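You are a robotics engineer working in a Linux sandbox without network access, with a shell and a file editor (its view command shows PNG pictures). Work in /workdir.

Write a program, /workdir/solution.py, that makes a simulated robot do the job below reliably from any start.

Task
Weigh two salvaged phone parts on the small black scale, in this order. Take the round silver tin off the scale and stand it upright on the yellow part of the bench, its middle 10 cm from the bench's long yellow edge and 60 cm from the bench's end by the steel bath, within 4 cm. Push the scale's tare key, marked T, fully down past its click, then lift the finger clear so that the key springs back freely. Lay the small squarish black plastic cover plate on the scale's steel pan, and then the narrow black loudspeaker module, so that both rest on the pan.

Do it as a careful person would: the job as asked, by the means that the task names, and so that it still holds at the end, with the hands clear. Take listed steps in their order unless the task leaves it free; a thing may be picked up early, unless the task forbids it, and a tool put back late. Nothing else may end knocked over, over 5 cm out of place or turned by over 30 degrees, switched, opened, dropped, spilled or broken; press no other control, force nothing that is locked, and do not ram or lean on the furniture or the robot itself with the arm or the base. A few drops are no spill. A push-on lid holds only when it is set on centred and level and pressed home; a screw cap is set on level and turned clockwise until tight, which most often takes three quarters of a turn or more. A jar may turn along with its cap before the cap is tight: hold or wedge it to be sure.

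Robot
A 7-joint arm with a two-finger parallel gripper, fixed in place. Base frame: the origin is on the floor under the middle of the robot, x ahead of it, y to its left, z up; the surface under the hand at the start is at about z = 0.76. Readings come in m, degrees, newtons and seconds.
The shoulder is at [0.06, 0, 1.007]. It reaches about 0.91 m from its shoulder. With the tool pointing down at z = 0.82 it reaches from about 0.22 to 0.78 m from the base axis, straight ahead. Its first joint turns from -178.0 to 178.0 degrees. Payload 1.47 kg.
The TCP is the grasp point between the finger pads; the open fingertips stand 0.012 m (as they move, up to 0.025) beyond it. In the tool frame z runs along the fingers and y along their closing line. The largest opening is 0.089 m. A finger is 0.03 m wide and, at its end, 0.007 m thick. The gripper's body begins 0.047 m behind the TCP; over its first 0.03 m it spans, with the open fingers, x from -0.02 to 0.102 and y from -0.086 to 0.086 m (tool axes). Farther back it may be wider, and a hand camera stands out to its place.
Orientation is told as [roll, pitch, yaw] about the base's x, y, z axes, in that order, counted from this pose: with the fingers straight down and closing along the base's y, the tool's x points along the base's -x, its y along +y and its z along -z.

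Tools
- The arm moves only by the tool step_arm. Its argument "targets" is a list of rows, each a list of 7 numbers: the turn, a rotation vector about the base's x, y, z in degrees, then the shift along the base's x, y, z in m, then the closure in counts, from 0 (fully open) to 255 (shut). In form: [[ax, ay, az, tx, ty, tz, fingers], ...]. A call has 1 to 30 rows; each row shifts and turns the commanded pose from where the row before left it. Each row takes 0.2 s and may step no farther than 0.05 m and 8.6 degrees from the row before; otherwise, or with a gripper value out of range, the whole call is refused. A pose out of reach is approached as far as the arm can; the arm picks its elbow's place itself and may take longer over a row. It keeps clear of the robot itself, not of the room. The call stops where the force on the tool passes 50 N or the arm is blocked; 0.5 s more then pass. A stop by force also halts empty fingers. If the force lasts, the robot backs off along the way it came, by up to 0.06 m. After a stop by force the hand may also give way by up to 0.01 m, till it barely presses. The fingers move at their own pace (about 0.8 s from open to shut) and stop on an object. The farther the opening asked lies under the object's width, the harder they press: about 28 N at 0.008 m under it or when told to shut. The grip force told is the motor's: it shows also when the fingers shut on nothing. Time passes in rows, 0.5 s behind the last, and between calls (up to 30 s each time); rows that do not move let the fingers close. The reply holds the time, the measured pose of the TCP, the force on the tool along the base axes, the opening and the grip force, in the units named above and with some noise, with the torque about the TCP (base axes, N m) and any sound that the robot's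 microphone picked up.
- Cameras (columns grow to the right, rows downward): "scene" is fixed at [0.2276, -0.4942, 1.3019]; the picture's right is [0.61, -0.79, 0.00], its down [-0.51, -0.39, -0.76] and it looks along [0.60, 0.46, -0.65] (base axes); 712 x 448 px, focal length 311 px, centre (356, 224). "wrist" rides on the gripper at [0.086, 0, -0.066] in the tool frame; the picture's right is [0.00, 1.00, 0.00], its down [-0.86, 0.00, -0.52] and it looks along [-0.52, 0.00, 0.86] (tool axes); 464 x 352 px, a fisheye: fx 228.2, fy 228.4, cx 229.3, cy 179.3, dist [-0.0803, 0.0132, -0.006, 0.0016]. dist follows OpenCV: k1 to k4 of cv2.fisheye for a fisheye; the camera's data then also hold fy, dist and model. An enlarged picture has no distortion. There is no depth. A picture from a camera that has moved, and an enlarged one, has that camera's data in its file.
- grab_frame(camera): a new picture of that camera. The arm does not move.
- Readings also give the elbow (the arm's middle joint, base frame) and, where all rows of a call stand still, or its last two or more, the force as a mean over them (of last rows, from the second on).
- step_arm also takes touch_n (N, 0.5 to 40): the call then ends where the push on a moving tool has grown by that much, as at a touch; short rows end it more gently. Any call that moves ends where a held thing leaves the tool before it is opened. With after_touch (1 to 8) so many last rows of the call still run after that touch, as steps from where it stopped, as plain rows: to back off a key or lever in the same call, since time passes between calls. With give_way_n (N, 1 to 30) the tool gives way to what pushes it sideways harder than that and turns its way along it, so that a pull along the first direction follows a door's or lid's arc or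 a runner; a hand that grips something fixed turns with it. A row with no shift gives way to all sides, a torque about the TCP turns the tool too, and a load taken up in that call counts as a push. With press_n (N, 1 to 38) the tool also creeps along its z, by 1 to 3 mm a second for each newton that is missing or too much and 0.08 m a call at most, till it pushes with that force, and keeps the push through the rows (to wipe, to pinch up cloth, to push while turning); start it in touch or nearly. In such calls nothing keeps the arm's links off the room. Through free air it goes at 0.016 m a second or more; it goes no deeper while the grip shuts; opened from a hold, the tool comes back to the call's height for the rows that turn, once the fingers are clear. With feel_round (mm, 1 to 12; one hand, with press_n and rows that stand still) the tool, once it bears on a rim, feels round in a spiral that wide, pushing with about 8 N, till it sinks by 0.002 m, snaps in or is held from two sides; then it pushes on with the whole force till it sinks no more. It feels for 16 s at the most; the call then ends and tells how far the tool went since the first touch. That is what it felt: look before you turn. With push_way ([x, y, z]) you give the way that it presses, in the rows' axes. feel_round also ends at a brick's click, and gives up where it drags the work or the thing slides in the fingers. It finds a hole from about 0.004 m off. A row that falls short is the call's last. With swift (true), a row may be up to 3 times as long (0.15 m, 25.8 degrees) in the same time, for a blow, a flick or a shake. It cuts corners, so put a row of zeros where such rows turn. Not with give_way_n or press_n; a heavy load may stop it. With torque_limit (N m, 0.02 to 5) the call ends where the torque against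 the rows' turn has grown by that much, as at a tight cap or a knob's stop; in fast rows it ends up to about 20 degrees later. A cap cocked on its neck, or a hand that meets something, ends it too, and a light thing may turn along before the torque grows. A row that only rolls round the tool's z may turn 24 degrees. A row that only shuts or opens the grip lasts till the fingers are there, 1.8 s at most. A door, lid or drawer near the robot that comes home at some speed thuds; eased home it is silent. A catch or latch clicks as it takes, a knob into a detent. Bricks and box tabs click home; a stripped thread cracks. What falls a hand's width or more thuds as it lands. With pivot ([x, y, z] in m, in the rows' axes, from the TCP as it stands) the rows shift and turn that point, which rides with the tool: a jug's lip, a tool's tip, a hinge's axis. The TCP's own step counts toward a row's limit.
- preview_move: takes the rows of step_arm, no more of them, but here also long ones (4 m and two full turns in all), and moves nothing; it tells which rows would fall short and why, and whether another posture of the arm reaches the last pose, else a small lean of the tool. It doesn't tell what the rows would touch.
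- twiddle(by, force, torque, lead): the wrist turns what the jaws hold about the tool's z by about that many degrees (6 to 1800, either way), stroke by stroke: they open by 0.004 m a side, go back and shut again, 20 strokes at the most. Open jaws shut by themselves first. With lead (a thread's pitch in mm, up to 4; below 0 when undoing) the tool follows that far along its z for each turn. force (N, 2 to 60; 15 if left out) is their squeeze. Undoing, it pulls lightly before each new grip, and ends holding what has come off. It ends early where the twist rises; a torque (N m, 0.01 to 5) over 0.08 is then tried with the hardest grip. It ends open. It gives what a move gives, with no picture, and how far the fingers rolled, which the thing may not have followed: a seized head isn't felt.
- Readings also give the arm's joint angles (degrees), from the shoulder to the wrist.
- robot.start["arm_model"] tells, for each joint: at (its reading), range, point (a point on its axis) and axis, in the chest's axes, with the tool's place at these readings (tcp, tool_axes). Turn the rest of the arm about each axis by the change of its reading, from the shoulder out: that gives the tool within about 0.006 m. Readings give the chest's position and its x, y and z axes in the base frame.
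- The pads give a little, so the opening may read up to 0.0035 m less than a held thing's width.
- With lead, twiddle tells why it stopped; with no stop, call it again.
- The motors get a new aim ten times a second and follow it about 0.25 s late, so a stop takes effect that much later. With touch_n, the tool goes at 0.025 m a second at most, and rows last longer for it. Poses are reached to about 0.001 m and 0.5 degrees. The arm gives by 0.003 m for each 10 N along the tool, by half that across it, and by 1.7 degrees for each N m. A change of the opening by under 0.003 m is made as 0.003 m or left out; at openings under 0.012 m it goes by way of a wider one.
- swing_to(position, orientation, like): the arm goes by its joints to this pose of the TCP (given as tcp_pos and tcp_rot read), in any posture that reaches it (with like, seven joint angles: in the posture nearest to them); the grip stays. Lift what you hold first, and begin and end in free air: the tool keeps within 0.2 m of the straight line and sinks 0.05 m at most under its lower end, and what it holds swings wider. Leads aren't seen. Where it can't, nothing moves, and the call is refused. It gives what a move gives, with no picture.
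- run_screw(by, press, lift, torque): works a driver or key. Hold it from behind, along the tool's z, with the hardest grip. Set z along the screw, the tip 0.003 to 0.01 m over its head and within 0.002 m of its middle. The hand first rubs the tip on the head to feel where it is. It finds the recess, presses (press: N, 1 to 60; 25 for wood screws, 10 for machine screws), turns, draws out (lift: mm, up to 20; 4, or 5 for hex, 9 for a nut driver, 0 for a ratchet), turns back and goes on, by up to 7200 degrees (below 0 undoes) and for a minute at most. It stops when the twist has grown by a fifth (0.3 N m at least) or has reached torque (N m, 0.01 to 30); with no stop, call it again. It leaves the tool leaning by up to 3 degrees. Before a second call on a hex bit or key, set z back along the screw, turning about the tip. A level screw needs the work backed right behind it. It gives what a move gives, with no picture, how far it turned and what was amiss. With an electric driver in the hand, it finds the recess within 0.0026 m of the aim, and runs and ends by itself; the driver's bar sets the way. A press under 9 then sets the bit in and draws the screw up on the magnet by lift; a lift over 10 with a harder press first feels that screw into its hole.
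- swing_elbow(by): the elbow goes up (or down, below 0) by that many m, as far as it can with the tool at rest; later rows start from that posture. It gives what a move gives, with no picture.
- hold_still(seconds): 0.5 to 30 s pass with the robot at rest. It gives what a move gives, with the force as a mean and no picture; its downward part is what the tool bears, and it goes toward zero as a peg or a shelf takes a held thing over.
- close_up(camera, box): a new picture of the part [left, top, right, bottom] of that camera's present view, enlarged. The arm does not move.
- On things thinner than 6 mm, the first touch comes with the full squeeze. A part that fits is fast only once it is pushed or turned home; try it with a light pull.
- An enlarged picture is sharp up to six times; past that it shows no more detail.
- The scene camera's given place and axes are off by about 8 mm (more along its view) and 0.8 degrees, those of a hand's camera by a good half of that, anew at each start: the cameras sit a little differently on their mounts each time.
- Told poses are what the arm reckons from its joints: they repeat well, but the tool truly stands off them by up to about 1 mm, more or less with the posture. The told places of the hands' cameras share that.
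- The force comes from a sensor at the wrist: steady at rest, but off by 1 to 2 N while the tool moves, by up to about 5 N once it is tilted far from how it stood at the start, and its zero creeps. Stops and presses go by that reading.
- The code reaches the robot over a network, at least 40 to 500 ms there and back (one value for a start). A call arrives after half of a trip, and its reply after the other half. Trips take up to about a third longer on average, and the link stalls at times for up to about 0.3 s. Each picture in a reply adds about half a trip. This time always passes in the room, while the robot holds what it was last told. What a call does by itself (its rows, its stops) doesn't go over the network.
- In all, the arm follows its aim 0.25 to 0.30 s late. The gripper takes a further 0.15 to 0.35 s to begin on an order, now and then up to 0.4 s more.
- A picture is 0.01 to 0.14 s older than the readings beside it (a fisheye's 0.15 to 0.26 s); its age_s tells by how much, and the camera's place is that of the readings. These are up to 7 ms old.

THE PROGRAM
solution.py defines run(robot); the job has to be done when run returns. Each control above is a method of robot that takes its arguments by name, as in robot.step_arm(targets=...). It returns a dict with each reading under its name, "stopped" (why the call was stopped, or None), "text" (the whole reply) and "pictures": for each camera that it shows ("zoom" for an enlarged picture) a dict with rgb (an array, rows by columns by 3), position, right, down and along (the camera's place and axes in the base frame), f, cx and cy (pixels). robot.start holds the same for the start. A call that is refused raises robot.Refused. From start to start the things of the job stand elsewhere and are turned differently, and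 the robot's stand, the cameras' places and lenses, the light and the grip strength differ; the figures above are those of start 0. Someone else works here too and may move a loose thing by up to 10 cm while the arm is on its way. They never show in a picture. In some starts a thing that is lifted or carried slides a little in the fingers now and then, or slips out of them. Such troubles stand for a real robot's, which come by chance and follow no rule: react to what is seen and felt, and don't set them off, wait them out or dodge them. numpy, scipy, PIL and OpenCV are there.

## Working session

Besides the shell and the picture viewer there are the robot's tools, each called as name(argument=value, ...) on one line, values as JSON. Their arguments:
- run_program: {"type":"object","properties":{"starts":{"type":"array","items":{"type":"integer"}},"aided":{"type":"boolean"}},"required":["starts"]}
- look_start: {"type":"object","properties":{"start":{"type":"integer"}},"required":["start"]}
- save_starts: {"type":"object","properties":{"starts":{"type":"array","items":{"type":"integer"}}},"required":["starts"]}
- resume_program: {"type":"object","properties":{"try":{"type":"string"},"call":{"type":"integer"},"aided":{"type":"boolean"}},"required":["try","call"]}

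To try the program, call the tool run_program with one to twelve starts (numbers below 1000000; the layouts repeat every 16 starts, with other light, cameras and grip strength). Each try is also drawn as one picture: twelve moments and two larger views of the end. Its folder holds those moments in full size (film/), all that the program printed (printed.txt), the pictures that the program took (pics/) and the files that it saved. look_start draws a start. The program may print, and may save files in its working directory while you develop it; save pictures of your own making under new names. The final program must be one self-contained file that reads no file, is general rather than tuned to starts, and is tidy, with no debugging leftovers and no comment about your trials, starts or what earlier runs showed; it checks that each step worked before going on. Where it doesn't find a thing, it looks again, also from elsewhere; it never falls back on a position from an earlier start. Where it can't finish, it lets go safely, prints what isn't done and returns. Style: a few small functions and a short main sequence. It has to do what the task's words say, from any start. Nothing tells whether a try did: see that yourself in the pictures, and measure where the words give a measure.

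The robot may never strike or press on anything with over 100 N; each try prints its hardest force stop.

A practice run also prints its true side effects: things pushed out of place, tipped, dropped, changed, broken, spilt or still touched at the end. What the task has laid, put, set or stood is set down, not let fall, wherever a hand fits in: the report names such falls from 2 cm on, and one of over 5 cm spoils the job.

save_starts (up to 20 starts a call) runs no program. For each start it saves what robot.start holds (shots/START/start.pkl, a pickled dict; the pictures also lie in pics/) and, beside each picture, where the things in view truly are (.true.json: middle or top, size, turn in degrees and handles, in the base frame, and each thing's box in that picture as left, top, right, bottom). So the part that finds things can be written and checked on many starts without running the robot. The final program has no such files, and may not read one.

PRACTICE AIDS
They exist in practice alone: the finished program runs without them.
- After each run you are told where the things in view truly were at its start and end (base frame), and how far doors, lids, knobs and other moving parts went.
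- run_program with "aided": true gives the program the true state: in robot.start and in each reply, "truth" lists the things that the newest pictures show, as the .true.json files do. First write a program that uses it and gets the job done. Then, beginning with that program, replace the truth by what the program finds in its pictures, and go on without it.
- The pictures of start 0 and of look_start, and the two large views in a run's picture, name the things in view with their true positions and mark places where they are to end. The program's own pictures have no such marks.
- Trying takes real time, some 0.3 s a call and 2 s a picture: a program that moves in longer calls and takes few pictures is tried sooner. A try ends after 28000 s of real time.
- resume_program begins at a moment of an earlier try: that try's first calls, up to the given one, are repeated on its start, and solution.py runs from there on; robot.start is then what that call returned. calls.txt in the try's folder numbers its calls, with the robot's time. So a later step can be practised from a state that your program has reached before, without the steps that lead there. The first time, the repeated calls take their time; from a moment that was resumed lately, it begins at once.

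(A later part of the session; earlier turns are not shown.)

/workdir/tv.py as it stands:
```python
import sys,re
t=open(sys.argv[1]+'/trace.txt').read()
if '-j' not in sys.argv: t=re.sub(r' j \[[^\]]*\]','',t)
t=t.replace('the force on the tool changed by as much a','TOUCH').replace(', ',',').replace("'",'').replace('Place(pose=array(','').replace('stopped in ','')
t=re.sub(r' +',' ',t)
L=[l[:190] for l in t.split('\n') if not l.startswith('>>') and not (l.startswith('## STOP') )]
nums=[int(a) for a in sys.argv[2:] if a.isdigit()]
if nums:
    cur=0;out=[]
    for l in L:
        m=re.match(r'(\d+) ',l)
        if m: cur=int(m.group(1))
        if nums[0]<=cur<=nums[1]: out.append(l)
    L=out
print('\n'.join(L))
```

run_program(starts=[32,33,34,35,36,37,38,39,40,41,42,46], aided=true)

```text
start 32: the program ran to its end; ended at 158 s after 108 calls; force stops 0; side effects: none; picture: runs/012_start32/film.png
truly, at the start (base frame, m): solder paste tin middle [0.484, 0.48, 0.789], turned 90.0 degrees; yellow bench top top [0.51, -0.3, 0.76], turned 90.0 degrees; tare key middle [0.421, 0.448, 0.781], slid to -0.0 (shut 0.0, open 0.002); main board cover middle [0.485, 0.111, 0.761], turned -134.0 degrees; scale pan top [0.484, 0.48, 0.782], turned 90.0 degrees; loudspeaker module middle [0.437, 0.383, 0.762], turned 89.0 degrees; parts scale middle [0.47, 0.48, 0.771], turned -90.0 degrees; red phone middle [0.57, 0.33, 0.764], turned 94.0 degrees; bath start key middle [0.421, 0.658, 0.792], slid to -0.0 (shut 0.0, open 0.002); ultrasonic bath middle [0.48, 0.71, 0.818], turned -90.0 degrees
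truly, at the end (base frame, m): solder paste tin middle [0.473, 0.254, 0.767], turned 90.0 degrees; yellow bench top top [0.51, -0.3, 0.76], turned 90.0 degrees; tare key middle [0.421, 0.448, 0.781], slid to -0.0 (shut 0.0, open 0.002); main board cover middle [0.467, 0.5, 0.783], turned -12.0 degrees; scale pan top [0.484, 0.48, 0.782], turned 90.0 degrees; loudspeaker module middle [0.475, 0.451, 0.784], turned 95.0 degrees; red phone middle [0.57, 0.33, 0.764], turned 94.0 degrees; parts scale middle [0.47, 0.48, 0.771], turned -90.0 degrees; heat pad cord middle [0.852, 0.353, 0.771]; bath start key middle [0.421, 0.658, 0.792], slid to -0.0 (shut 0.0, open 0.002)
truly, parts that move: tare key slides from 0 (shut) to 2 (open) mm: -0 at the start, -0 to 1.5 on the way, -0 at the end; bath start key slides from 0 (shut) to 2 (open) mm: -0 at the start, -0 to -0 on the way, -0 at the end
Done.
survey scale at [  97. -371.] 0.8   | pick tin 1 w34 l0 s0  | pick cov 1 w43 l0 s0  | pick lou 1 w22 l0 s0  t 157.7

start 33: the program ran to its end; ended at 176 s after 108 calls; force stops 0; side effects: none; picture: runs/012_start33/film.png
truly, at the start (base frame, m): solder paste tin middle [0.074, 0.682, 0.789], turned 135.0 degrees; yellow bench top top [0.643, 0.148, 0.76], turned 135.0 degrees; tare key middle [0.052, 0.614, 0.781], slid to -0.0 (shut 0.0, open 0.002); main board cover middle [0.481, 0.323, 0.761], turned -81.0 degrees; scale pan top [0.074, 0.682, 0.782], turned 135.0 degrees; loudspeaker module middle [0.346, 0.534, 0.762], turned -81.0 degrees; parts scale middle [0.064, 0.672, 0.771], turned -45.0 degrees; bath start key middle [-0.097, 0.763, 0.792], slid to -0.0 (shut 0.0, open 0.002)
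truly, at the end (base frame, m): solder paste tin middle [0.221, 0.513, 0.767], turned 135.0 degrees; yellow bench top top [0.643, 0.148, 0.76], turned 135.0 degrees; tare key middle [0.052, 0.615, 0.781], slid to -0.0 (shut 0.0, open 0.002); main board cover middle [0.049, 0.684, 0.783], turned 33.0 degrees; scale pan top [0.074, 0.682, 0.782], turned 135.0 degrees; loudspeaker module middle [0.087, 0.651, 0.784], turned -41.0 degrees; red phone middle [0.24, 0.636, 0.764], turned 139.0 degrees; parts scale middle [0.064, 0.672, 0.771], turned -45.0 degrees; bath start key middle [-0.097, 0.763, 0.792], slid to -0.0 (shut 0.0, open 0.002)
truly, parts that move: tare key slides from 0 (shut) to 2 (open) mm: -0 at the start, -0 to 1.5 on the way, -0 at the end; bath start key slides from 0 (shut) to 2 (open) mm: -0 at the start, -0 to -0 on the way, -0 at the end; pull ring turns from -18 (shut) to 194 (open) degrees: -0.3 at the start, -0.3 to -0.3 on the way, -0.3 at the end
Done.
survey scale at [  99. -375.] 0.2   | pick tin 1 w34 l0 s0  | pick cov 1 w43 l0 s0  | pick lou 1 w22 l0 s0  t 175.3

start 34: the program ran to its end; ended at 219 s after 121 calls; force stops 0; side effects: none; picture: runs/012_start34/film.png
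truly, at the start (base frame, m): solder paste tin middle [0.074, 0.682, 0.789], turned 135.0 degrees; tare key middle [0.052, 0.614, 0.781], slid to -0.0 (shut 0.0, open 0.002); main board cover middle [0.413, 0.438, 0.761], turned 144.0 degrees; scale pan top [0.074, 0.682, 0.782], turned 135.0 degrees; loudspeaker module middle [0.243, 0.439, 0.762], turned -146.0 degrees; parts scale middle [0.064, 0.672, 0.771], turned -45.0 degrees; bath start key middle [-0.097, 0.763, 0.792], slid to -0.0 (shut 0.0, open 0.002); red phone middle [0.24, 0.636, 0.764], turned 139.0 degrees; ultrasonic bath middle [-0.092, 0.841, 0.818], turned -45.0 degrees
truly, at the end (base frame, m): solder paste tin middle [0.224, 0.512, 0.767], turned 135.0 degrees; yellow bench top top [0.643, 0.148, 0.76], turned 135.0 degrees; tare key middle [0.052, 0.615, 0.781], slid to -0.0 (shut 0.0, open 0.002); main board cover middle [0.05, 0.686, 0.783], turned -147.0 degrees; scale pan top [0.074, 0.682, 0.782], turned 135.0 degrees; loudspeaker module middle [0.086, 0.651, 0.784], turned -41.0 degrees; red phone middle [0.24, 0.636, 0.764], turned 139.0 degrees; parts scale middle [0.064, 0.672, 0.771], turned -45.0 degrees; heat pad plug middle [0.362, 0.8, 0.845], turned 135.0 degrees; battery charger plug middle [0.263, 0.899, 0.845], turned 135.0 degrees; heat pad cord middle [0.424, 0.852, 0.771]; bath start key middle [-0.097, 0.763, 0.792], slid to -0.0 (shut 0.0, open 0.002)
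truly, parts that move: tare key slides from 0 (shut) to 2 (open) mm: -0 at the start, -0 to 1.5 on the way, -0 at the end; bath start key slides from 0 (shut) to 2 (open) mm: -0 at the start, -0 to -0 on the way, -0 at the end
Done.
survey scale at [ 102. -373.] 0.4   | pick tin 1 w34 l0 s0  | pick cov 1 w43 l0 s0  | pick lou 1 w22 l0 s0  t 218.5

start 35: the program ran to its end; ended at 3 s after 3 calls; force stops 0; side effects: none; picture: runs/012_start35/film.png
truly, at the start (base frame, m): solder paste tin middle [0.074, 0.682, 0.789], turned 135.0 degrees; yellow bench top top [0.643, 0.148, 0.76], turned 135.0 degrees; tare key middle [0.052, 0.614, 0.781], slid to -0.0 (shut 0.0, open 0.002); main board cover middle [0.379, 0.492, 0.761], turned -19.0 degrees; scale pan top [0.074, 0.682, 0.782], turned 135.0 degrees; loudspeaker module middle [0.371, 0.633, 0.762], turned 26.0 degrees; parts scale middle [0.064, 0.672, 0.771], turned -45.0 degrees
truly, at the end (base frame, m): solder paste tin middle [0.074, 0.682, 0.789], turned 135.0 degrees; yellow bench top top [0.643, 0.148, 0.76], turned 135.0 degrees; tare key middle [0.052, 0.614, 0.781], slid to -0.0 (shut 0.0, open 0.002); main board cover middle [0.379, 0.492, 0.761], turned -19.0 degrees; scale pan top [0.074, 0.682, 0.782], turned 135.0 degrees; loudspeaker module middle [0.371, 0.633, 0.762], turned 26.0 degrees
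truly, parts that move: tare key slides from 0 (shut) to 2 (open) mm: -0 at the start, -0 to -0 on the way, -0 at the end
Stopped: it found no way there; nothing moved. Not done: stand the tin on the bench; tare the scale; lay the cover plate on the pan; lay the loudspeaker on the pan; confirm that all is still in place.
 t 2.6

start 36: the program ran to its end; ended at 197 s after 117 calls; force stops 0; side effects: none; picture: runs/012_start36/film.png
truly, at the start (base frame, m): solder paste tin middle [0.484, 0.48, 0.789], turned 90.0 degrees; yellow bench top top [0.51, -0.3, 0.76], turned 90.0 degrees; tare key middle [0.421, 0.448, 0.781], slid to -0.0 (shut 0.0, open 0.002); main board cover middle [0.41, 0.094, 0.761], turned -54.0 degrees; scale pan top [0.484, 0.48, 0.782], turned 90.0 degrees; loudspeaker module middle [0.515, 0.19, 0.762], turned 137.0 degrees; red phone middle [0.57, 0.33, 0.764], turned 94.0 degrees; parts scale middle [0.47, 0.48, 0.771], turned -90.0 degrees
truly, at the end (base frame, m): solder paste tin middle [0.471, 0.254, 0.767], turned 86.0 degrees; yellow bench top top [0.51, -0.3, 0.76], turned 90.0 degrees; tare key middle [0.421, 0.448, 0.781], slid to -0.0 (shut 0.0, open 0.002); main board cover middle [0.468, 0.499, 0.783], turned -11.0 degrees; scale pan top [0.484, 0.48, 0.782], turned 90.0 degrees; loudspeaker module middle [0.475, 0.449, 0.784], turned -86.0 degrees; red phone middle [0.57, 0.33, 0.764], turned 94.0 degrees; parts scale middle [0.47, 0.48, 0.771], turned -90.0 degrees; bath start key middle [0.421, 0.658, 0.792], slid to -0.0 (shut 0.0, open 0.002)
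truly, parts that move: tare key slides from 0 (shut) to 2 (open) mm: -0 at the start, -0 to 1.5 on the way, -0 at the end; bath start key slides from 0 (shut) to 2 (open) mm: -0 at the start, -0 to -0 on the way, -0 at the end
Done.
survey scale at [  98. -375.] 0.0   | pick tin 0 w34 l0 s0  | pick tin 1 w34 l0 s0  | pick cov 1 w43 l0 s0  | pick lou 1 w22 l0 s0  t 196.3

start 37: the program ran to its end; ended at 168 s after 110 calls; force stops 0; side effects: none; picture: runs/012_start37/film.png
truly, at the start (base frame, m): solder paste tin middle [0.109, 0.717, 0.789], turned 135.0 degrees; yellow bench top top [0.679, 0.184, 0.76], turned 135.0 degrees; main board cover middle [0.395, 0.374, 0.761], turned 162.0 degrees; scale pan top [0.109, 0.717, 0.782], turned 135.0 degrees; loudspeaker module middle [0.292, 0.583, 0.762], turned 25.0 degrees
truly, at the end (base frame, m): solder paste tin middle [0.245, 0.547, 0.767], turned 136.0 degrees; yellow bench top top [0.679, 0.184, 0.76], turned 135.0 degrees; tare key middle [0.087, 0.65, 0.781], slid to -0.0 (shut 0.0, open 0.002); main board cover middle [0.087, 0.725, 0.783], turned -146.0 degrees; scale pan top [0.109, 0.717, 0.782], turned 135.0 degrees; loudspeaker module middle [0.125, 0.695, 0.784], turned 140.0 degrees; red phone middle [0.276, 0.672, 0.764], turned 139.0 degrees; parts scale middle [0.099, 0.707, 0.771], turned -45.0 degrees; bath start key middle [-0.061, 0.798, 0.792], slid to -0.0 (shut 0.0, open 0.002); heat pad cord middle [0.459, 0.887, 0.771]
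truly, parts that move: tare key slides from 0 (shut) to 2 (open) mm: -0 at the start, -0 to 1.5 on the way, -0 at the end; bath start key slides from 0 (shut) to 2 (open) mm: -0 at the start, -0 to -0 on the way, -0 at the end
Done.
survey scale at [  99. -379.] -0.3   | pick tin 1 w34 l6 s0  | pick cov 1 w43 l6 s0  | pick lou 1 w22 l0 s0  t 167.6

start 38: the program ran to its end; ended at 358 s after 186 calls; force stops 0; side effects: none; picture: runs/012_start38/film.png
truly, at the start (base frame, m): solder paste tin middle [0.484, 0.48, 0.789], turned 90.0 degrees; yellow bench top top [0.51, -0.3, 0.76], turned 90.0 degrees; tare key middle [0.421, 0.448, 0.781], slid to -0.0 (shut 0.0, open 0.002); main board cover middle [0.629, 0.051, 0.761], turned 175.0 degrees; scale pan top [0.484, 0.48, 0.782], turned 90.0 degrees; loudspeaker module middle [0.609, 0.42, 0.762], turned 97.0 degrees
truly, at the end (base frame, m): solder paste tin middle [0.47, 0.258, 0.767], turned 176.0 degrees; yellow bench top top [0.51, -0.3, 0.76], turned 90.0 degrees; tare key middle [0.421, 0.448, 0.781], slid to -0.0 (shut 0.0, open 0.002); main board cover middle [0.476, 0.5, 0.783], turned 169.0 degrees; scale pan top [0.484, 0.48, 0.782], turned 90.0 degrees; loudspeaker module middle [0.489, 0.458, 0.784], turned 93.0 degrees; red phone middle [0.57, 0.33, 0.764], turned 94.0 degrees; parts scale middle [0.47, 0.48, 0.771], turned -90.0 degrees; heat pad cord middle [0.852, 0.353, 0.771]; bath start key middle [0.421, 0.658, 0.792], slid to -0.0 (shut 0.0, open 0.002)
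truly, parts that move: tare key slides from 0 (shut) to 2 (open) mm: -0 at the start, -0 to 1.5 on the way, -0 at the end; bath start key slides from 0 (shut) to 2 (open) mm: -0 at the start, -0 to -0 on the way, -0 at the end; tweezer leaf turns from 0 (shut) to 4 (open) degrees: -0 at the start, -0 to -0 on the way, -0 at the end; pull ring turns from -18 (shut) to 194 (open) degrees: -0.3 at the start, -0.3 to -0.3 on the way, -0.3 at the end
Done.
survey scale at [  94. -384.] -0.5   | pick tin 0 w34 l0 s0  | pick tin 1 w34 l0 s0  | pick cov 1 w43 l0 s0  | STOP 78 stopped in row 9: the held thing left the tool | pick cov 1 w43 l0 s0  | STOP 92 stopped in row 1: the held thing left the tool | pick cov 1 w43 l0 s0  | pick lou 0 w22 l0 s0  | pick lou 0 w61 l0 s0  | pick lou 0 w22 l0 s-8  | pick lou 0 w22 l0 s8  | pick lou 1 w61 l0 s3  t 357.0

start 39: the program ran to its end; ended at 205 s after 109 calls; force stops 0; side effects: none; picture: runs/012_start39/film.png
truly, at the start (base frame, m): solder paste tin middle [0.074, 0.682, 0.789], turned 135.0 degrees; yellow bench top top [0.643, 0.148, 0.76], turned 135.0 degrees; tare key middle [0.052, 0.614, 0.781], slid to -0.0 (shut 0.0, open 0.002); main board cover middle [0.475, 0.44, 0.761], turned 93.0 degrees; scale pan top [0.074, 0.682, 0.782], turned 135.0 degrees; loudspeaker module middle [0.324, 0.527, 0.762], turned 38.0 degrees; red phone middle [0.24, 0.636, 0.764], turned 139.0 degrees; parts scale middle [0.064, 0.672, 0.771], turned -45.0 degrees
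truly, at the end (base frame, m): solder paste tin middle [0.223, 0.512, 0.767], turned 135.0 degrees; yellow bench top top [0.643, 0.148, 0.76], turned 135.0 degrees; tare key middle [0.052, 0.615, 0.781], slid to -0.0 (shut 0.0, open 0.002); main board cover middle [0.05, 0.687, 0.783], turned -146.0 degrees; scale pan top [0.074, 0.682, 0.782], turned 135.0 degrees; loudspeaker module middle [0.088, 0.653, 0.784], turned 140.0 degrees; red phone middle [0.24, 0.636, 0.764], turned 139.0 degrees; parts scale middle [0.064, 0.672, 0.771], turned -45.0 degrees; heat pad cord middle [0.424, 0.852, 0.771]; bath start key middle [-0.097, 0.763, 0.792], slid to -0.0 (shut 0.0, open 0.002)
truly, parts that move: tare key slides from 0 (shut) to 2 (open) mm: -0 at the start, -0 to 1.5 on the way, -0 at the end; bath start key slides from 0 (shut) to 2 (open) mm: -0 at the start, -0 to -0 on the way, -0 at the end; pull ring turns from -18 (shut) to 194 (open) degrees: -0.3 at the start, -0.3 to -0.3 on the way, -0.3 at the end
Done.
survey scale at [  96. -375.] 0.2   | pick tin 1 w34 l0 s0  | pick cov 1 w43 l0 s0  | pick lou 1 w22 l0 s0  t 204.6

start 40: the program ran to its end; ended at 194 s after 113 calls; force stops 0; side effects: none; picture: runs/012_start40/film.png
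truly, at the start (base frame, m): solder paste tin middle [0.038, 0.717, 0.789], turned 135.0 degrees; yellow bench top top [0.608, 0.184, 0.76], turned 135.0 degrees; tare key middle [0.016, 0.65, 0.781], slid to -0.0 (shut 0.0, open 0.002); main board cover middle [0.461, 0.39, 0.761], turned -3.0 degrees; scale pan top [0.038, 0.717, 0.782], turned 135.0 degrees; loudspeaker module middle [0.266, 0.596, 0.762], turned -54.0 degrees
truly, at the end (base frame, m): solder paste tin middle [0.189, 0.548, 0.767], turned 135.0 degrees; yellow bench top top [0.608, 0.184, 0.76], turned 135.0 degrees; tare key middle [0.016, 0.65, 0.781], slid to -0.0 (shut 0.0, open 0.002); main board cover middle [0.014, 0.721, 0.783], turned 34.0 degrees; scale pan top [0.038, 0.717, 0.782], turned 135.0 degrees; loudspeaker module middle [0.052, 0.688, 0.784], turned -41.0 degrees; red phone middle [0.205, 0.672, 0.764], turned 139.0 degrees; parts scale middle [0.028, 0.707, 0.771], turned -45.0 degrees; bath start key middle [-0.132, 0.798, 0.792], slid to -0.0 (shut 0.0, open 0.002)
truly, parts that move: tare key slides from 0 (shut) to 2 (open) mm: -0 at the start, -0 to 1.5 on the way, -0 at the end; bath start key slides from 0 (shut) to 2 (open) mm: -0 at the start, -0 to -0 on the way, -0 at the end; pull ring turns from -18 (shut) to 194 (open) degrees: -0.3 at the start, -0.3 to -0.3 on the way, -0.3 at the end
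Done.
survey scale at [  99. -373.] 0.4   | pick tin 1 w34 l6 s0  | pick cov 1 w43 l9 s0  | pick lou 1 w22 l0 s0  t 193.3

start 41: the program ran to its end; ended at 201 s after 123 calls; force stops 0; side effects: none; picture: runs/012_start41/film.png
truly, at the start (base frame, m): solder paste tin middle [0.484, 0.48, 0.789], turned 90.0 degrees; yellow bench top top [0.51, -0.3, 0.76], turned 90.0 degrees; tare key middle [0.421, 0.448, 0.781], slid to -0.0 (shut 0.0, open 0.002); main board cover middle [0.581, 0.057, 0.761], turned -65.0 degrees; scale pan top [0.484, 0.48, 0.782], turned 90.0 degrees; loudspeaker module middle [0.601, 0.511, 0.762], turned 132.0 degrees; display panel middle [0.746, -0.131, 0.761], turned 91.0 degrees
truly, at the end (base frame, m): solder paste tin middle [0.471, 0.255, 0.767], turned 90.0 degrees; yellow bench top top [0.51, -0.3, 0.76], turned 90.0 degrees; tare key middle [0.421, 0.448, 0.781], slid to -0.0 (shut 0.0, open 0.002); main board cover middle [0.469, 0.5, 0.783], turned -10.0 degrees; scale pan top [0.484, 0.48, 0.782], turned 90.0 degrees; loudspeaker module middle [0.475, 0.451, 0.784], turned 95.0 degrees; red phone middle [0.57, 0.33, 0.764], turned 94.0 degrees; parts scale middle [0.47, 0.48, 0.771], turned -90.0 degrees; heat pad cord middle [0.852, 0.353, 0.771]; bath start key middle [0.421, 0.658, 0.792], slid to -0.0 (shut 0.0, open 0.002)
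truly, parts that move: tare key slides from 0 (shut) to 2 (open) mm: -0 at the start, -0 to 1.5 on the way, -0 at the end; bath start key slides from 0 (shut) to 2 (open) mm: -0 at the start, -0 to -0 on the way, -0 at the end
Done.
survey scale at [ 103. -372.] 0.4   | pick tin 1 w34 l0 s0  | pick cov 0 w43 l0 s0  | pick cov 1 w43 l0 s0  | pick lou 1 w22 l9 s0  t 200.6

start 42: the program ran to its end; ended at 173 s after 112 calls; force stops 0; side effects: none; picture: runs/012_start42/film.png
truly, at the start (base frame, m): solder paste tin middle [0.109, 0.717, 0.789], turned 135.0 degrees; yellow bench top top [0.679, 0.184, 0.76], turned 135.0 degrees; tare key middle [0.087, 0.65, 0.781], slid to -0.0 (shut 0.0, open 0.002); main board cover middle [0.444, 0.317, 0.761], turned 94.0 degrees; scale pan top [0.109, 0.717, 0.782], turned 135.0 degrees; loudspeaker module middle [0.309, 0.412, 0.762], turned 107.0 degrees; parts scale middle [0.099, 0.707, 0.771], turned -45.0 degrees; red phone middle [0.276, 0.672, 0.764], turned 139.0 degrees
truly, at the end (base frame, m): solder paste tin middle [0.259, 0.549, 0.767], turned 135.0 degrees; yellow bench top top [0.679, 0.184, 0.76], turned 135.0 degrees; tare key middle [0.087, 0.65, 0.781], slid to -0.0 (shut 0.0, open 0.002); main board cover middle [0.084, 0.721, 0.783], turned -146.0 degrees; scale pan top [0.109, 0.717, 0.782], turned 135.0 degrees; loudspeaker module middle [0.123, 0.689, 0.784], turned 140.0 degrees; red phone middle [0.276, 0.672, 0.764], turned 139.0 degrees; parts scale middle [0.099, 0.707, 0.771], turned -45.0 degrees; heat pad cord middle [0.459, 0.887, 0.771]; bath start key middle [-0.061, 0.798, 0.792], slid to -0.0 (shut 0.0, open 0.002)
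truly, parts that move: tare key slides from 0 (shut) to 2 (open) mm: -0 at the start, -0 to 1.5 on the way, -0 at the end; bath start key slides from 0 (shut) to 2 (open) mm: -0 at the start, -0 to -0 on the way, -0 at the end
Done.
WRONG 9 scale [0.37, 'b1.00'] err [  3.9 -12.3] -0.8 z [0.76, 0.782] tilt 0 | WRONG 11 scale [0.62, 'b1.00'] err [-12.1  -2.2] 0.2 z [0.76, 0.782] tilt 0 | survey scale at [  89. -378.] 0.2   | pick tin 1 w34 l6 s0  | pick cov 1 w43 l6 s0  | pick lou 1 w22 l0 s0  t 173.1

start 46: the program ran to its end; ended at 193 s after 107 calls; force stops 0; side effects: none; picture: runs/012_start46/film.png
truly, at the start (base frame, m): solder paste tin middle [0.038, 0.717, 0.789], turned 135.0 degrees; yellow bench top top [0.608, 0.184, 0.76], turned 135.0 degrees; tare key middle [0.016, 0.65, 0.781], slid to -0.0 (shut 0.0, open 0.002); main board cover middle [0.324, 0.474, 0.761], turned -4.0 degrees; scale pan top [0.038, 0.717, 0.782], turned 135.0 degrees; loudspeaker module middle [0.098, 0.533, 0.762], turned -162.0 degrees
truly, at the end (base frame, m): solder paste tin middle [0.185, 0.551, 0.767], turned 135.0 degrees; yellow bench top top [0.608, 0.184, 0.76], turned 135.0 degrees; tare key middle [0.016, 0.65, 0.781], slid to -0.0 (shut 0.0, open 0.002); main board cover middle [0.014, 0.721, 0.783], turned 33.0 degrees; scale pan top [0.038, 0.717, 0.782], turned 135.0 degrees; loudspeaker module middle [0.053, 0.69, 0.784], turned -40.0 degrees; red phone middle [0.205, 0.672, 0.764], turned 139.0 degrees; parts scale middle [0.028, 0.707, 0.771], turned -45.0 degrees; bath start key middle [-0.132, 0.798, 0.792], slid to -0.0 (shut 0.0, open 0.002)
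truly, parts that move: tare key slides from 0 (shut) to 2 (open) mm: -0 at the start, -0 to 1.5 on the way, -0 at the end; bath start key slides from 0 (shut) to 2 (open) mm: -0 at the start, -0 to -0 on the way, -0 at the end
Done.
survey scale at [  97. -377.] 0.9   | pick tin 1 w34 l6 s0  | pick cov 1 w43 l9 s0  | pick lou 1 w22 l0 s0  t 191.9
```

```bash
cd /workdir && python tv.py runs/012_start35 -j; cat runs/012_start35/calls.txt; echo; python tv.py runs/012_start38 112 178 | grep -v "^is_home" | cut -c1-170
```

```text
1 step_ 4 1.4 [-0.1393,0.3534,1.0258] [0.1,0.0,0.0] F [-0.1,0.2,-0.2] o 0.0889 0.1 j [119,-14,1,122,0,72,-61] 
2 step_ 2 2.6 [-0.1389,0.3532,1.0502] [0.0,0.0,0.0] F [-0.6,-0.3,-0.1] o 0.0889 0.0 j [118,-14,1,118,0,76,-61] 

1 1.4 s step_arm
2 2.6 s step_arm

112 step_ 1 222.3 [0.469,0.5004,0.8103] [-0.2,0.0,0.3] F [-0.3,-0.2,0.2] o 0.048 0.1 
set_down cpu0.2
113 step_ 4 224.0 [0.4687,0.4999,0.8497] [-0.2,0.0,0.3] F [-0.3,0.2,-0.4] o 0.048 0.0 
114 step_ 5 225.9 [0.4684,0.5002,0.951] [0.4,-0.2,0.3] F [-0.2,0.0,0.0] o 0.048 0.1 
115 step_ 2 227.8 [0.4693,0.4996,0.9497] [-0.3,0.1,-0.3] F [-0.2,0.0,0.0] o 0.0885 0.1 
116 LOOK
 see scale 0.15 True [0.59,b1.00] [ 0.4699, 0.48 ,-0.1427]),level=0.76) err [-0.1 -0. ] -0.1 z [0.76,0.782] tilt 0
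 see cover plate 0.15 True [0.14,0.74,b1.00] [ 0.4743, 0.5003,-0.4393]),level=0.782) err [-1.7 0.3] -0.9 z [0.782,0.785] tilt 0
117 step_ 7 230.9 [0.6008,0.4131,0.9492] [0.1,0.3,-0.3] F [0.1,-0.1,0.0] o 0.0885 0.1 
118 LOOK
 see loudspeaker 0.15 True [0.87,b1.00,0.1] [0.6084,0.42 ,1.6129]),level=0.76) err [-0.6 -0. ] 0.0 z [0.76,0.764] tilt 0
plan loudspeaker Grip(turn=0,slide=0.0,lean=0,width=0.022,spare=0.012) spot [-0.01 -0.03] -0 cpu0.3
119 step_ 2 233.2 [0.5998,0.4142,0.9505] [-0.1,-0.4,1.4] F [-0.1,-0.2,-0.2] o 0.0885 0.0 
120 step_ 8 235.7 [0.6084,0.4194,0.8236] [0.2,0.1,1.9] F [0.3,0.1,0.2] o 0.0515 0.0 
121 LOOK
 see loudspeaker 0.015 True [1.05,b1.00] [0.6082,0.42 ,1.5193]),level=0.76) err [-0.8 0. ] -0.1 z [0.76,0.764] tilt 0
122 step_ 1 237.7 [0.6082,0.4199,0.8242] [0.2,0.1,1.9] F [0.0,0.1,0.0] o 0.0345 0.0 
123 step_ 3 239.2 [0.6085,0.42,0.8094] [-0.2,0.0,1.5] F [-0.2,-0.1,-0.2] o 0.0345 0.0 
124 step_ 8 {touch_n: 3} 241.8 [0.6082,0.4204,0.7904] [-0.2,0.0,1.5] F [0.0,-0.2,0.2] o 0.0345 0.1 
125 step_ 11 {touch_n: 2} 243.9 [0.6085,0.4209,0.7873] [-0.2,0.0,1.5] F [-0.4,-0.7,0.5] o 0.0345 0.1 row 7: TOUCH 
## pick lou 0 w22 l0 s0 
126 step_ 4 245.6 [0.6086,0.4196,0.8269] [-0.2,0.0,1.4] F [0.4,-0.2,-0.2] o 0.0345 0.2 
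127 step_ 6 247.7 [0.6003,0.414,0.9504] [0.3,0.1,1.5] F [0.0,0.0,0.1] o 0.0345 0.1 
128 step_ 2 249.6 [0.6005,0.414,0.95] [0.0,0.0,-0.3] F [0.0,-0.2,-0.2] o 0.0887 0.1 
129 LOOK
 see loudspeaker 0.15 True [0.93,b1.00,0.1] [0.6086,0.42 ,1.64 ]),level=0.76) err [-0.4 -0. ] 0.0 z [0.76,0.764] tilt 0
plan loudspeaker Grip(turn=270,slide=0.0,lean=0,width=0.061,spare=0.012) spot [ 0.004 -0.024] -0 cpu0.4
130 step_ 14 254.3 [0.6002,0.4143,0.9502] [-0.2,0.0,-88.5] F [0.1,0.0,-0.4] o 0.0887 0.1 
131 step_ 8 256.8 [0.6084,0.4197,0.8174] [0.2,0.2,-88.4] F [0.1,-0.4,-0.2] o 0.0887 0.1 
132 LOOK
 see loudspeaker 0.015 True [0.54,b0.97] [0.6081,0.4203,0.559 ]),level=0.76) err [-0.9 0.3] -1.0 z [0.76,0.764] tilt 0
133 step_ 1 259.1 [0.6085,0.4197,0.8176] [0.2,0.2,-88.4] F [0.0,-0.3,-0.1] o 0.0727 0.0 
134 step_ 3 260.6 [0.6081,0.4198,0.8029] [0.3,-0.3,-89.0] F [-0.1,0.1,-0.3] o 0.0727 0.0 
135 step_ 8 {touch_n: 3} 263.1 [0.6081,0.4206,0.7826] [-0.5,-0.1,-89.5] F [0.0,-0.1,0.2] o 0.0727 0.1 
136 step_ 11 {touch_n: 2} 264.8 [0.6084,0.4207,0.7807] [-0.4,-0.1,-89.5] F [0.3,0.0,0.4] o 0.0727 0.7 row 4: TOUCH 
## pick lou 0 w61 l0 s0 
137 step_ 4 266.5 [0.6084,0.4205,0.8202] [-0.4,0.0,-89.6] F [0.0,-0.2,-0.4] o 0.0727 0.0 
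138 step_ 6 268.6 [0.6,0.4144,0.9509] [0.1,0.2,-89.6] F [0.1,-0.3,-0.2] o 0.0727 0.3 
139 step_ 14 272.3 [0.6004,0.4147,0.9501] [0.1,-0.1,-0.1] F [0.0,-0.1,-0.2] o 0.0887 0.0 
140 LOOK
 see loudspeaker 0.15 True [0.93,b0.97,0.1] [0.6085,0.42 ,1.4858]),level=0.76) err [-0.5 0. ] -0.1 z [0.76,0.764] tilt 0
plan loudspeaker Grip(turn=0,slide=-0.00793,lean=0,width=0.022,spare=0.012) spot [-0.01 -0.03] -0 cpu0.5
141 step_ 2 274.8 [0.6002,0.4195,0.9488] [0.1,-0.1,1.3] F [0.0,-0.1,0.2] o 0.0887 0.0 
142 step_ 8 277.3 [0.6011,0.4196,0.8244] [-0.1,0.1,1.3] F [0.1,-0.1,-0.1] o 0.052 0.1 
143 LOOK
 see loudspeaker 0.015 True [1.04,b0.97] [0.6084,0.42 ,1.3439]),level=0.76) err [-0.6 -0. ] -0.3 z [0.76,0.764] tilt 0
144 step_ 1 279.4 [0.601,0.4198,0.8248] [-0.1,0.1,1.3] F [0.1,-0.2,0.0] o 0.034 0.2 
145 step_ 3 280.9 [0.6009,0.42,0.8091] [-0.1,0.1,1.3] F [-0.1,-0.2,0.2] o 0.034 0.0 
146 step_ 8 {touch_n: 3} 283.4 [0.6002,0.4195,0.7901] [-0.1,0.1,1.3] F [0.1,0.0,-0.1] o 0.034 0.0 
147 step_ 11 {touch_n: 2} 285.3 [0.6005,0.4199,0.7875] [0.0,0.1,1.3] F [0.0,-0.5,0.7] o 0.034 0.1 row 5: TOUCH 
## pick lou 0 w22 l0 s-8 
148 step_ 4 287.0 [0.6005,0.4196,0.8272] [0.1,-0.1,1.8] F [0.1,0.2,-0.1] o 0.034 0.0 
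149 step_ 6 289.1 [0.5996,0.4201,0.9504] [0.0,-0.1,1.8] F [-0.1,0.2,0.2] o 0.034 0.1 
150 step_ 2 291.0 [0.6007,0.4137,0.95] [0.0,-0.1,-0.4] F [-0.3,-0.1,0.0] o 0.0887 0.1 
151 LOOK
 see loudspeaker 0.15 True [0.88,b1.00,0.1] [0.6085,0.4202,1.4798]),level=0.76) err [-0.5 0.2] -0.1 z [0.76,0.764] tilt 0
plan loudspeaker Grip(turn=0,slide=0.00793,lean=0,width=0.022,spare=0.012) spot [-0.01 -0.03] -0 cpu0.4
152 step_ 2 293.5 [0.605,0.4114,0.9497] [-0.2,0.3,1.5] F [-0.1,-0.6,-0.4] o 0.0887 0.1 
153 step_ 8 296.0 [0.6154,0.4206,0.8243] [0.0,-0.1,1.5] F [-0.3,0.0,0.0] o 0.0515 0.1 
154 LOOK
 see loudspeaker 0.015 True [1.06,b1.00] [0.6084,0.4199,1.2626]),level=0.76) err [-0.6 -0.1] -0.3 z [0.76,0.764] tilt 0
155 step_ 1 298.2 [0.6155,0.4205,0.8246] [0.0,-0.2,1.5] F [0.1,0.0,0.1] o 0.0335 0.0 
156 step_ 3 299.7 [0.6166,0.4201,0.8088] [0.0,0.0,1.0] F [0.1,-0.1,0.0] o 0.0335 0.0 
157 step_ 8 {touch_n: 3} 302.2 [0.6165,0.4204,0.7912] [0.0,0.0,1.5] F [0.2,-0.6,0.0] o 0.0335 0.1 
158 step_ 11 {touch_n: 2} 304.4 [0.6172,0.4198,0.7874] [0.0,0.0,1.5] F [-0.3,-0.2,0.6] o 0.0335 0.1 row 6: TOUCH 
## pick lou 0 w22 l0 s8 
159 step_ 4 306.1 [0.6162,0.4202,0.8273] [0.0,0.0,1.5] F [-0.2,0.0,-0.3] o 0.0335 0.1 
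160 step_ 6 308.2 [0.6047,0.411,0.9504] [0.0,-0.1,1.5] F [-0.2,0.0,0.2] o 0.0335 0.1 
161 step_ 2 310.1 [0.6005,0.4141,0.9493] [0.0,-0.1,-0.2] F [-0.3,-0.1,0.0] o 0.0887 0.0 
162 LOOK
 see loudspeaker 0.15 True [0.93,b1.00,0.1] [0.6084,0.4202,1.5377]),level=0.76) err [-0.6 0.2] -0.1 z [0.76,0.764] tilt 0
plan loudspeaker Grip(turn=270,slide=0.00286,lean=0,width=0.061,spare=0.012) spot [ 0.004 -0.024] -0 cpu0.3
163 step_ 14 314.8 [0.6046,0.4137,0.9507] [-0.1,0.3,-88.6] F [0.2,0.1,0.1] o 0.0887 0.1 
164 step_ 8 317.3 [0.6078,0.4175,0.8173] [0.1,-0.2,-88.5] F [0.2,0.3,0.5] o 0.0887 0.0 
165 LOOK
 see loudspeaker 0.015 True [0.58,b0.97] [0.6081,0.4202,0.7382]),level=0.76) err [-0.9 0.2] -0.9 z [0.76,0.764] tilt 0
166 step_ 1 319.3 [0.6078,0.4176,0.8176] [0.1,-0.2,-88.5] F [0.1,-0.1,0.3] o 0.0727 0.0 
167 step_ 3 320.9 [0.6088,0.4177,0.8024] [0.1,-0.2,-89.0] F [-0.1,-0.2,0.2] o 0.0727 0.1 
168 step_ 8 {touch_n: 3} 323.4 [0.6072,0.4169,0.7836] [-0.1,0.3,-89.5] F [0.1,-0.1,0.2] o 0.0727 0.0 
169 step_ 11 {touch_n: 2} 325.4 [0.6075,0.4171,0.7802] [0.0,0.3,-89.4] F [0.2,-0.1,0.4] o 0.0727 0.0 row 6: TOUCH 
170 step_ 1 326.5 [0.6082,0.4161,0.7827] [-0.1,0.3,-89.5] F [0.1,0.0,-0.2] o 0.0727 0.0 
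171 step_ 1 328.0 [0.6083,0.4161,0.7836] [0.1,0.3,-89.5] F [0.6,-0.5,2.1] o 0.0607 21.9 
## pick lou 1 w61 l0 s3 
route 
[[ 236. 219. 201. 186. 170. 154. 139. 125.]
 [-440. -442. -443. -439. -434. -429. -423. -412.]
 [ 880. 792. 807. 807. 807. 807. 807. 807.]] cpu0.1
172 step_ 1 329.2 [0.6073,0.417,0.7877] [-0.1,0.3,-89.4] F [0.1,-0.1,-0.2] o 0.0607 21.9 
173 step_ 30 336.1 [0.5027,0.4391,0.8072] [0.0,0.0,-91.8] F [-0.1,-0.1,0.2] o 0.0605 21.3 
174 step_ 3 337.6 [0.4877,0.4517,0.8065] [0.3,0.2,-90.2] F [-0.1,-0.2,0.1] o 0.0605 21.5 
175 step_ 2 {touch_n: 3} 338.9 [0.4878,0.453,0.8091] [-0.1,0.0,-90.2] F [0.0,-0.1,-0.1] o 0.0605 21.8 
176 step_ 30 {touch_n: 2} 341.0 [0.488,0.4532,0.8056] [-0.1,0.0,-90.2] F [-0.3,-0.1,0.5] o 0.0605 21.4 row 6: TOUCH 
177 step_ 1 342.1 [0.4881,0.4532,0.8056] [-0.1,0.0,-90.2] F [-0.1,-0.1,0.4] o 0.0605 21.5 
178 step_ 1 343.6 [0.4881,0.4532,0.8056] [-0.1,0.0,-90.2] F [-0.1,0.2,-0.1] o 0.0675 0.1 
set_down cpu0.1
```

```bash
cd /workdir && for d in runs/01[012]_start*; do echo -n "${d#runs/} "; grep -m2 -E "^(1|2) " $d/trace.txt | sed -E 's/F \[[^]]*\]//; s/ +/ /g' | awk 'NR==1' | cut -c1-140; done
```

```text
010_start18 1 swing 0 2.5 [-0.1125, 0.4156, 1.0503] [0.0, -0.1, 87.3] o 0.0887 0.1 j [118, -6, -5, 110, -1, 76, -154] 
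010_start19 1 swing 0 1.3 [0.4598, 0.2081, 1.0498] [-0.1, 0.0, 2.7] o 0.0888 0.1 j [45, -6, -17, 110, -2, 76, -154] 
010_start22 1 swing 0 1.0 [0.4496, 0.2258, 1.0495] [-0.1, 0.1, 5.1] o 0.0888 0.1 j [45, -6, -14, 109, -2, 76, -154] 
010_start23 1 step_ 2 0.9 [-0.0167, 0.5093, 1.0503] [0.0, -0.1, 0.0] o 0.0888 0.2 j [98, 7, 0, 95, 0, 78, -81] 
010_start24 1 step_ 4 1.4 [0.1441, 0.3515, 1.0341] [-0.1, -0.1, 0.0] o 0.0888 0.1 j [75, -23, 1, 128, 0, 75, -104] 
010_start25 1 step_ 4 1.5 [0.4665, 0.0284, 1.0163] [0.0, -0.1, 0.0] o 0.0887 0.0 j [84, -39, -62, 121, -34, 81, -147] 
010_start26 1 swing 0 2.3 [-0.0215, 0.4426, 1.0502] [0.2, -0.1, 75.4] o 0.0888 0.0 j [110, -6, -10, 110, -1, 76, -154] 
010_start30 1 step_ 2 1.1 [0.1497, 0.4039, 1.0503] [0.1, 0.0, 0.1] o 0.0888 0.1 j [76, -13, 2, 117, 0, 76, -103] 
011_start27 1 swing 0 1.9 [0.4617, 0.2027, 1.0503] [0.2, -0.1, 1.8] o 0.089 0.1 j [28, -6, -1, 110, 0, 76, -155] 
011_start28 1 swing 0 2.0 [0.1102, 0.4472, 1.0504] [-0.1, -0.1, 58.6] o 0.0888 0.0 j [88, -6, -4, 110, -1, 76, -155] 
011_start29 1 swing 0 1.3 [0.3778, 0.3186, 1.0497] [0.1, 0.0, 20.1] o 0.0889 0.0 j [55, -6, -9, 110, -1, 76, -154] 
011_start31 1 step_ 2 1.2 [0.3667, 0.1556, 1.0507] [-0.1, 0.0, -0.1] o 0.0888 0.0 j [61, -30, -27, 128, -13, 80, -140] 
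011_start43 1 swing 0 1.7 [0.1918, 0.4306, 1.0498] [0.0, 0.1, 48.1] o 0.0888 0.0 j [83, -6, -10, 110, -1, 76, -154] 
011_start44 1 swing 0 2.5 [-0.0203, 0.4423, 1.0503] [-0.2, 0.0, 75.2] o 0.0887 0.2 j [110, -6, -10, 110, -1, 76, -154] 
011_start45 1 step_ 3 1.2 [0.3304, 0.4082, 1.0502] [0.0, -0.1, 0.0] o 0.0887 0.1 j [56, 2, 1, 101, 0, 77, -124] 
011_start47 1 step_ 4 1.5 [0.3863, 0.1486, 1.0189] [0.0, 0.0, 0.0] o 0.0887 0.0 j [73, -32, -40, 130, -20, 76, -137] 
012_start32 1 step_ 2 1.0 [0.4164, 0.3344, 1.0503] [0.1, -0.1, 0.0] o 0.0887 0.0 j [41, 2, 2, 101, 0, 77, -137] 
012_start33 1 step_ 2 1.0 [-0.1339, 0.3987, 1.0504] [0.1, 0.0, -0.1] o 0.0888 0.0 j [116, -7, 0, 111, 0, 76, -64] 
012_start34 1 step_ 2 1.1 [-0.0148, 0.486, 1.0497] [0.0, 0.0, 0.0] o 0.0889 0.0 j [98, 2, 0, 101, 0, 77, -81] 
012_start35 1 step_ 4 1.4 [-0.1393, 0.3534, 1.0258] [0.1, 0.0, 0.0] o 0.0889 0.1 j [119, -14, 1, 122, 0, 72, -61] 
012_start36 1 swing 0 1.1 [0.4455, 0.2323, 1.05] [0.1, 0.0, 5.9] o 0.089 0.1 j [45, -6, -14, 110, -1, 76, -154] 
012_start37 1 step_ 3 1.2 [0.3502, 0.2844, 1.0502] [0.0, 0.0, 0.0] o 0.0888 0.1 j [43, -14, 1, 118, 0, 76, -136] 
012_start38 1 swing 0 2.1 [0.5072, 0.0529, 1.0499] [0.1, 0.0, -18.5] o 0.0887 0.1 j [16, -6, -9, 110, -1, 76, -154] 
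012_start39 1 step_ 2 1.1 [0.1669, 0.3179, 1.0501] [0.0, 0.1, 0.0] o 0.0888 0.1 j [68, -28, 2, 130, 1, 78, -110] 
012_start40 1 swing 0 1.5 [0.3005, 0.3807, 1.0494] [0.0, 0.1, 32.8] o 0.0888 0.1 j [61, -6, -3, 110, 0, 76, -155] 
012_start41 1 step_ 2 1.0 [0.4607, -0.0447, 1.0504] [0.0, 0.0, 0.1] o 0.0887 0.1 j [-95, -49, 60, 115, 41, 93, 137] 
012_start42 1 step_ 2 1.0 [0.0863, 0.3721, 1.0503] [0.1, 0.0, 0.0] o 0.0888 0.0 j [86, -21, 0, 124, 0, 77, -94] 
012_start46 1 swing 0 1.5 [0.3214, 0.367, 1.049] [0.2, 0.2, 29.6] o 0.0888 0.1 j [58, -6, -3, 110, 0, 76, -155] 
```

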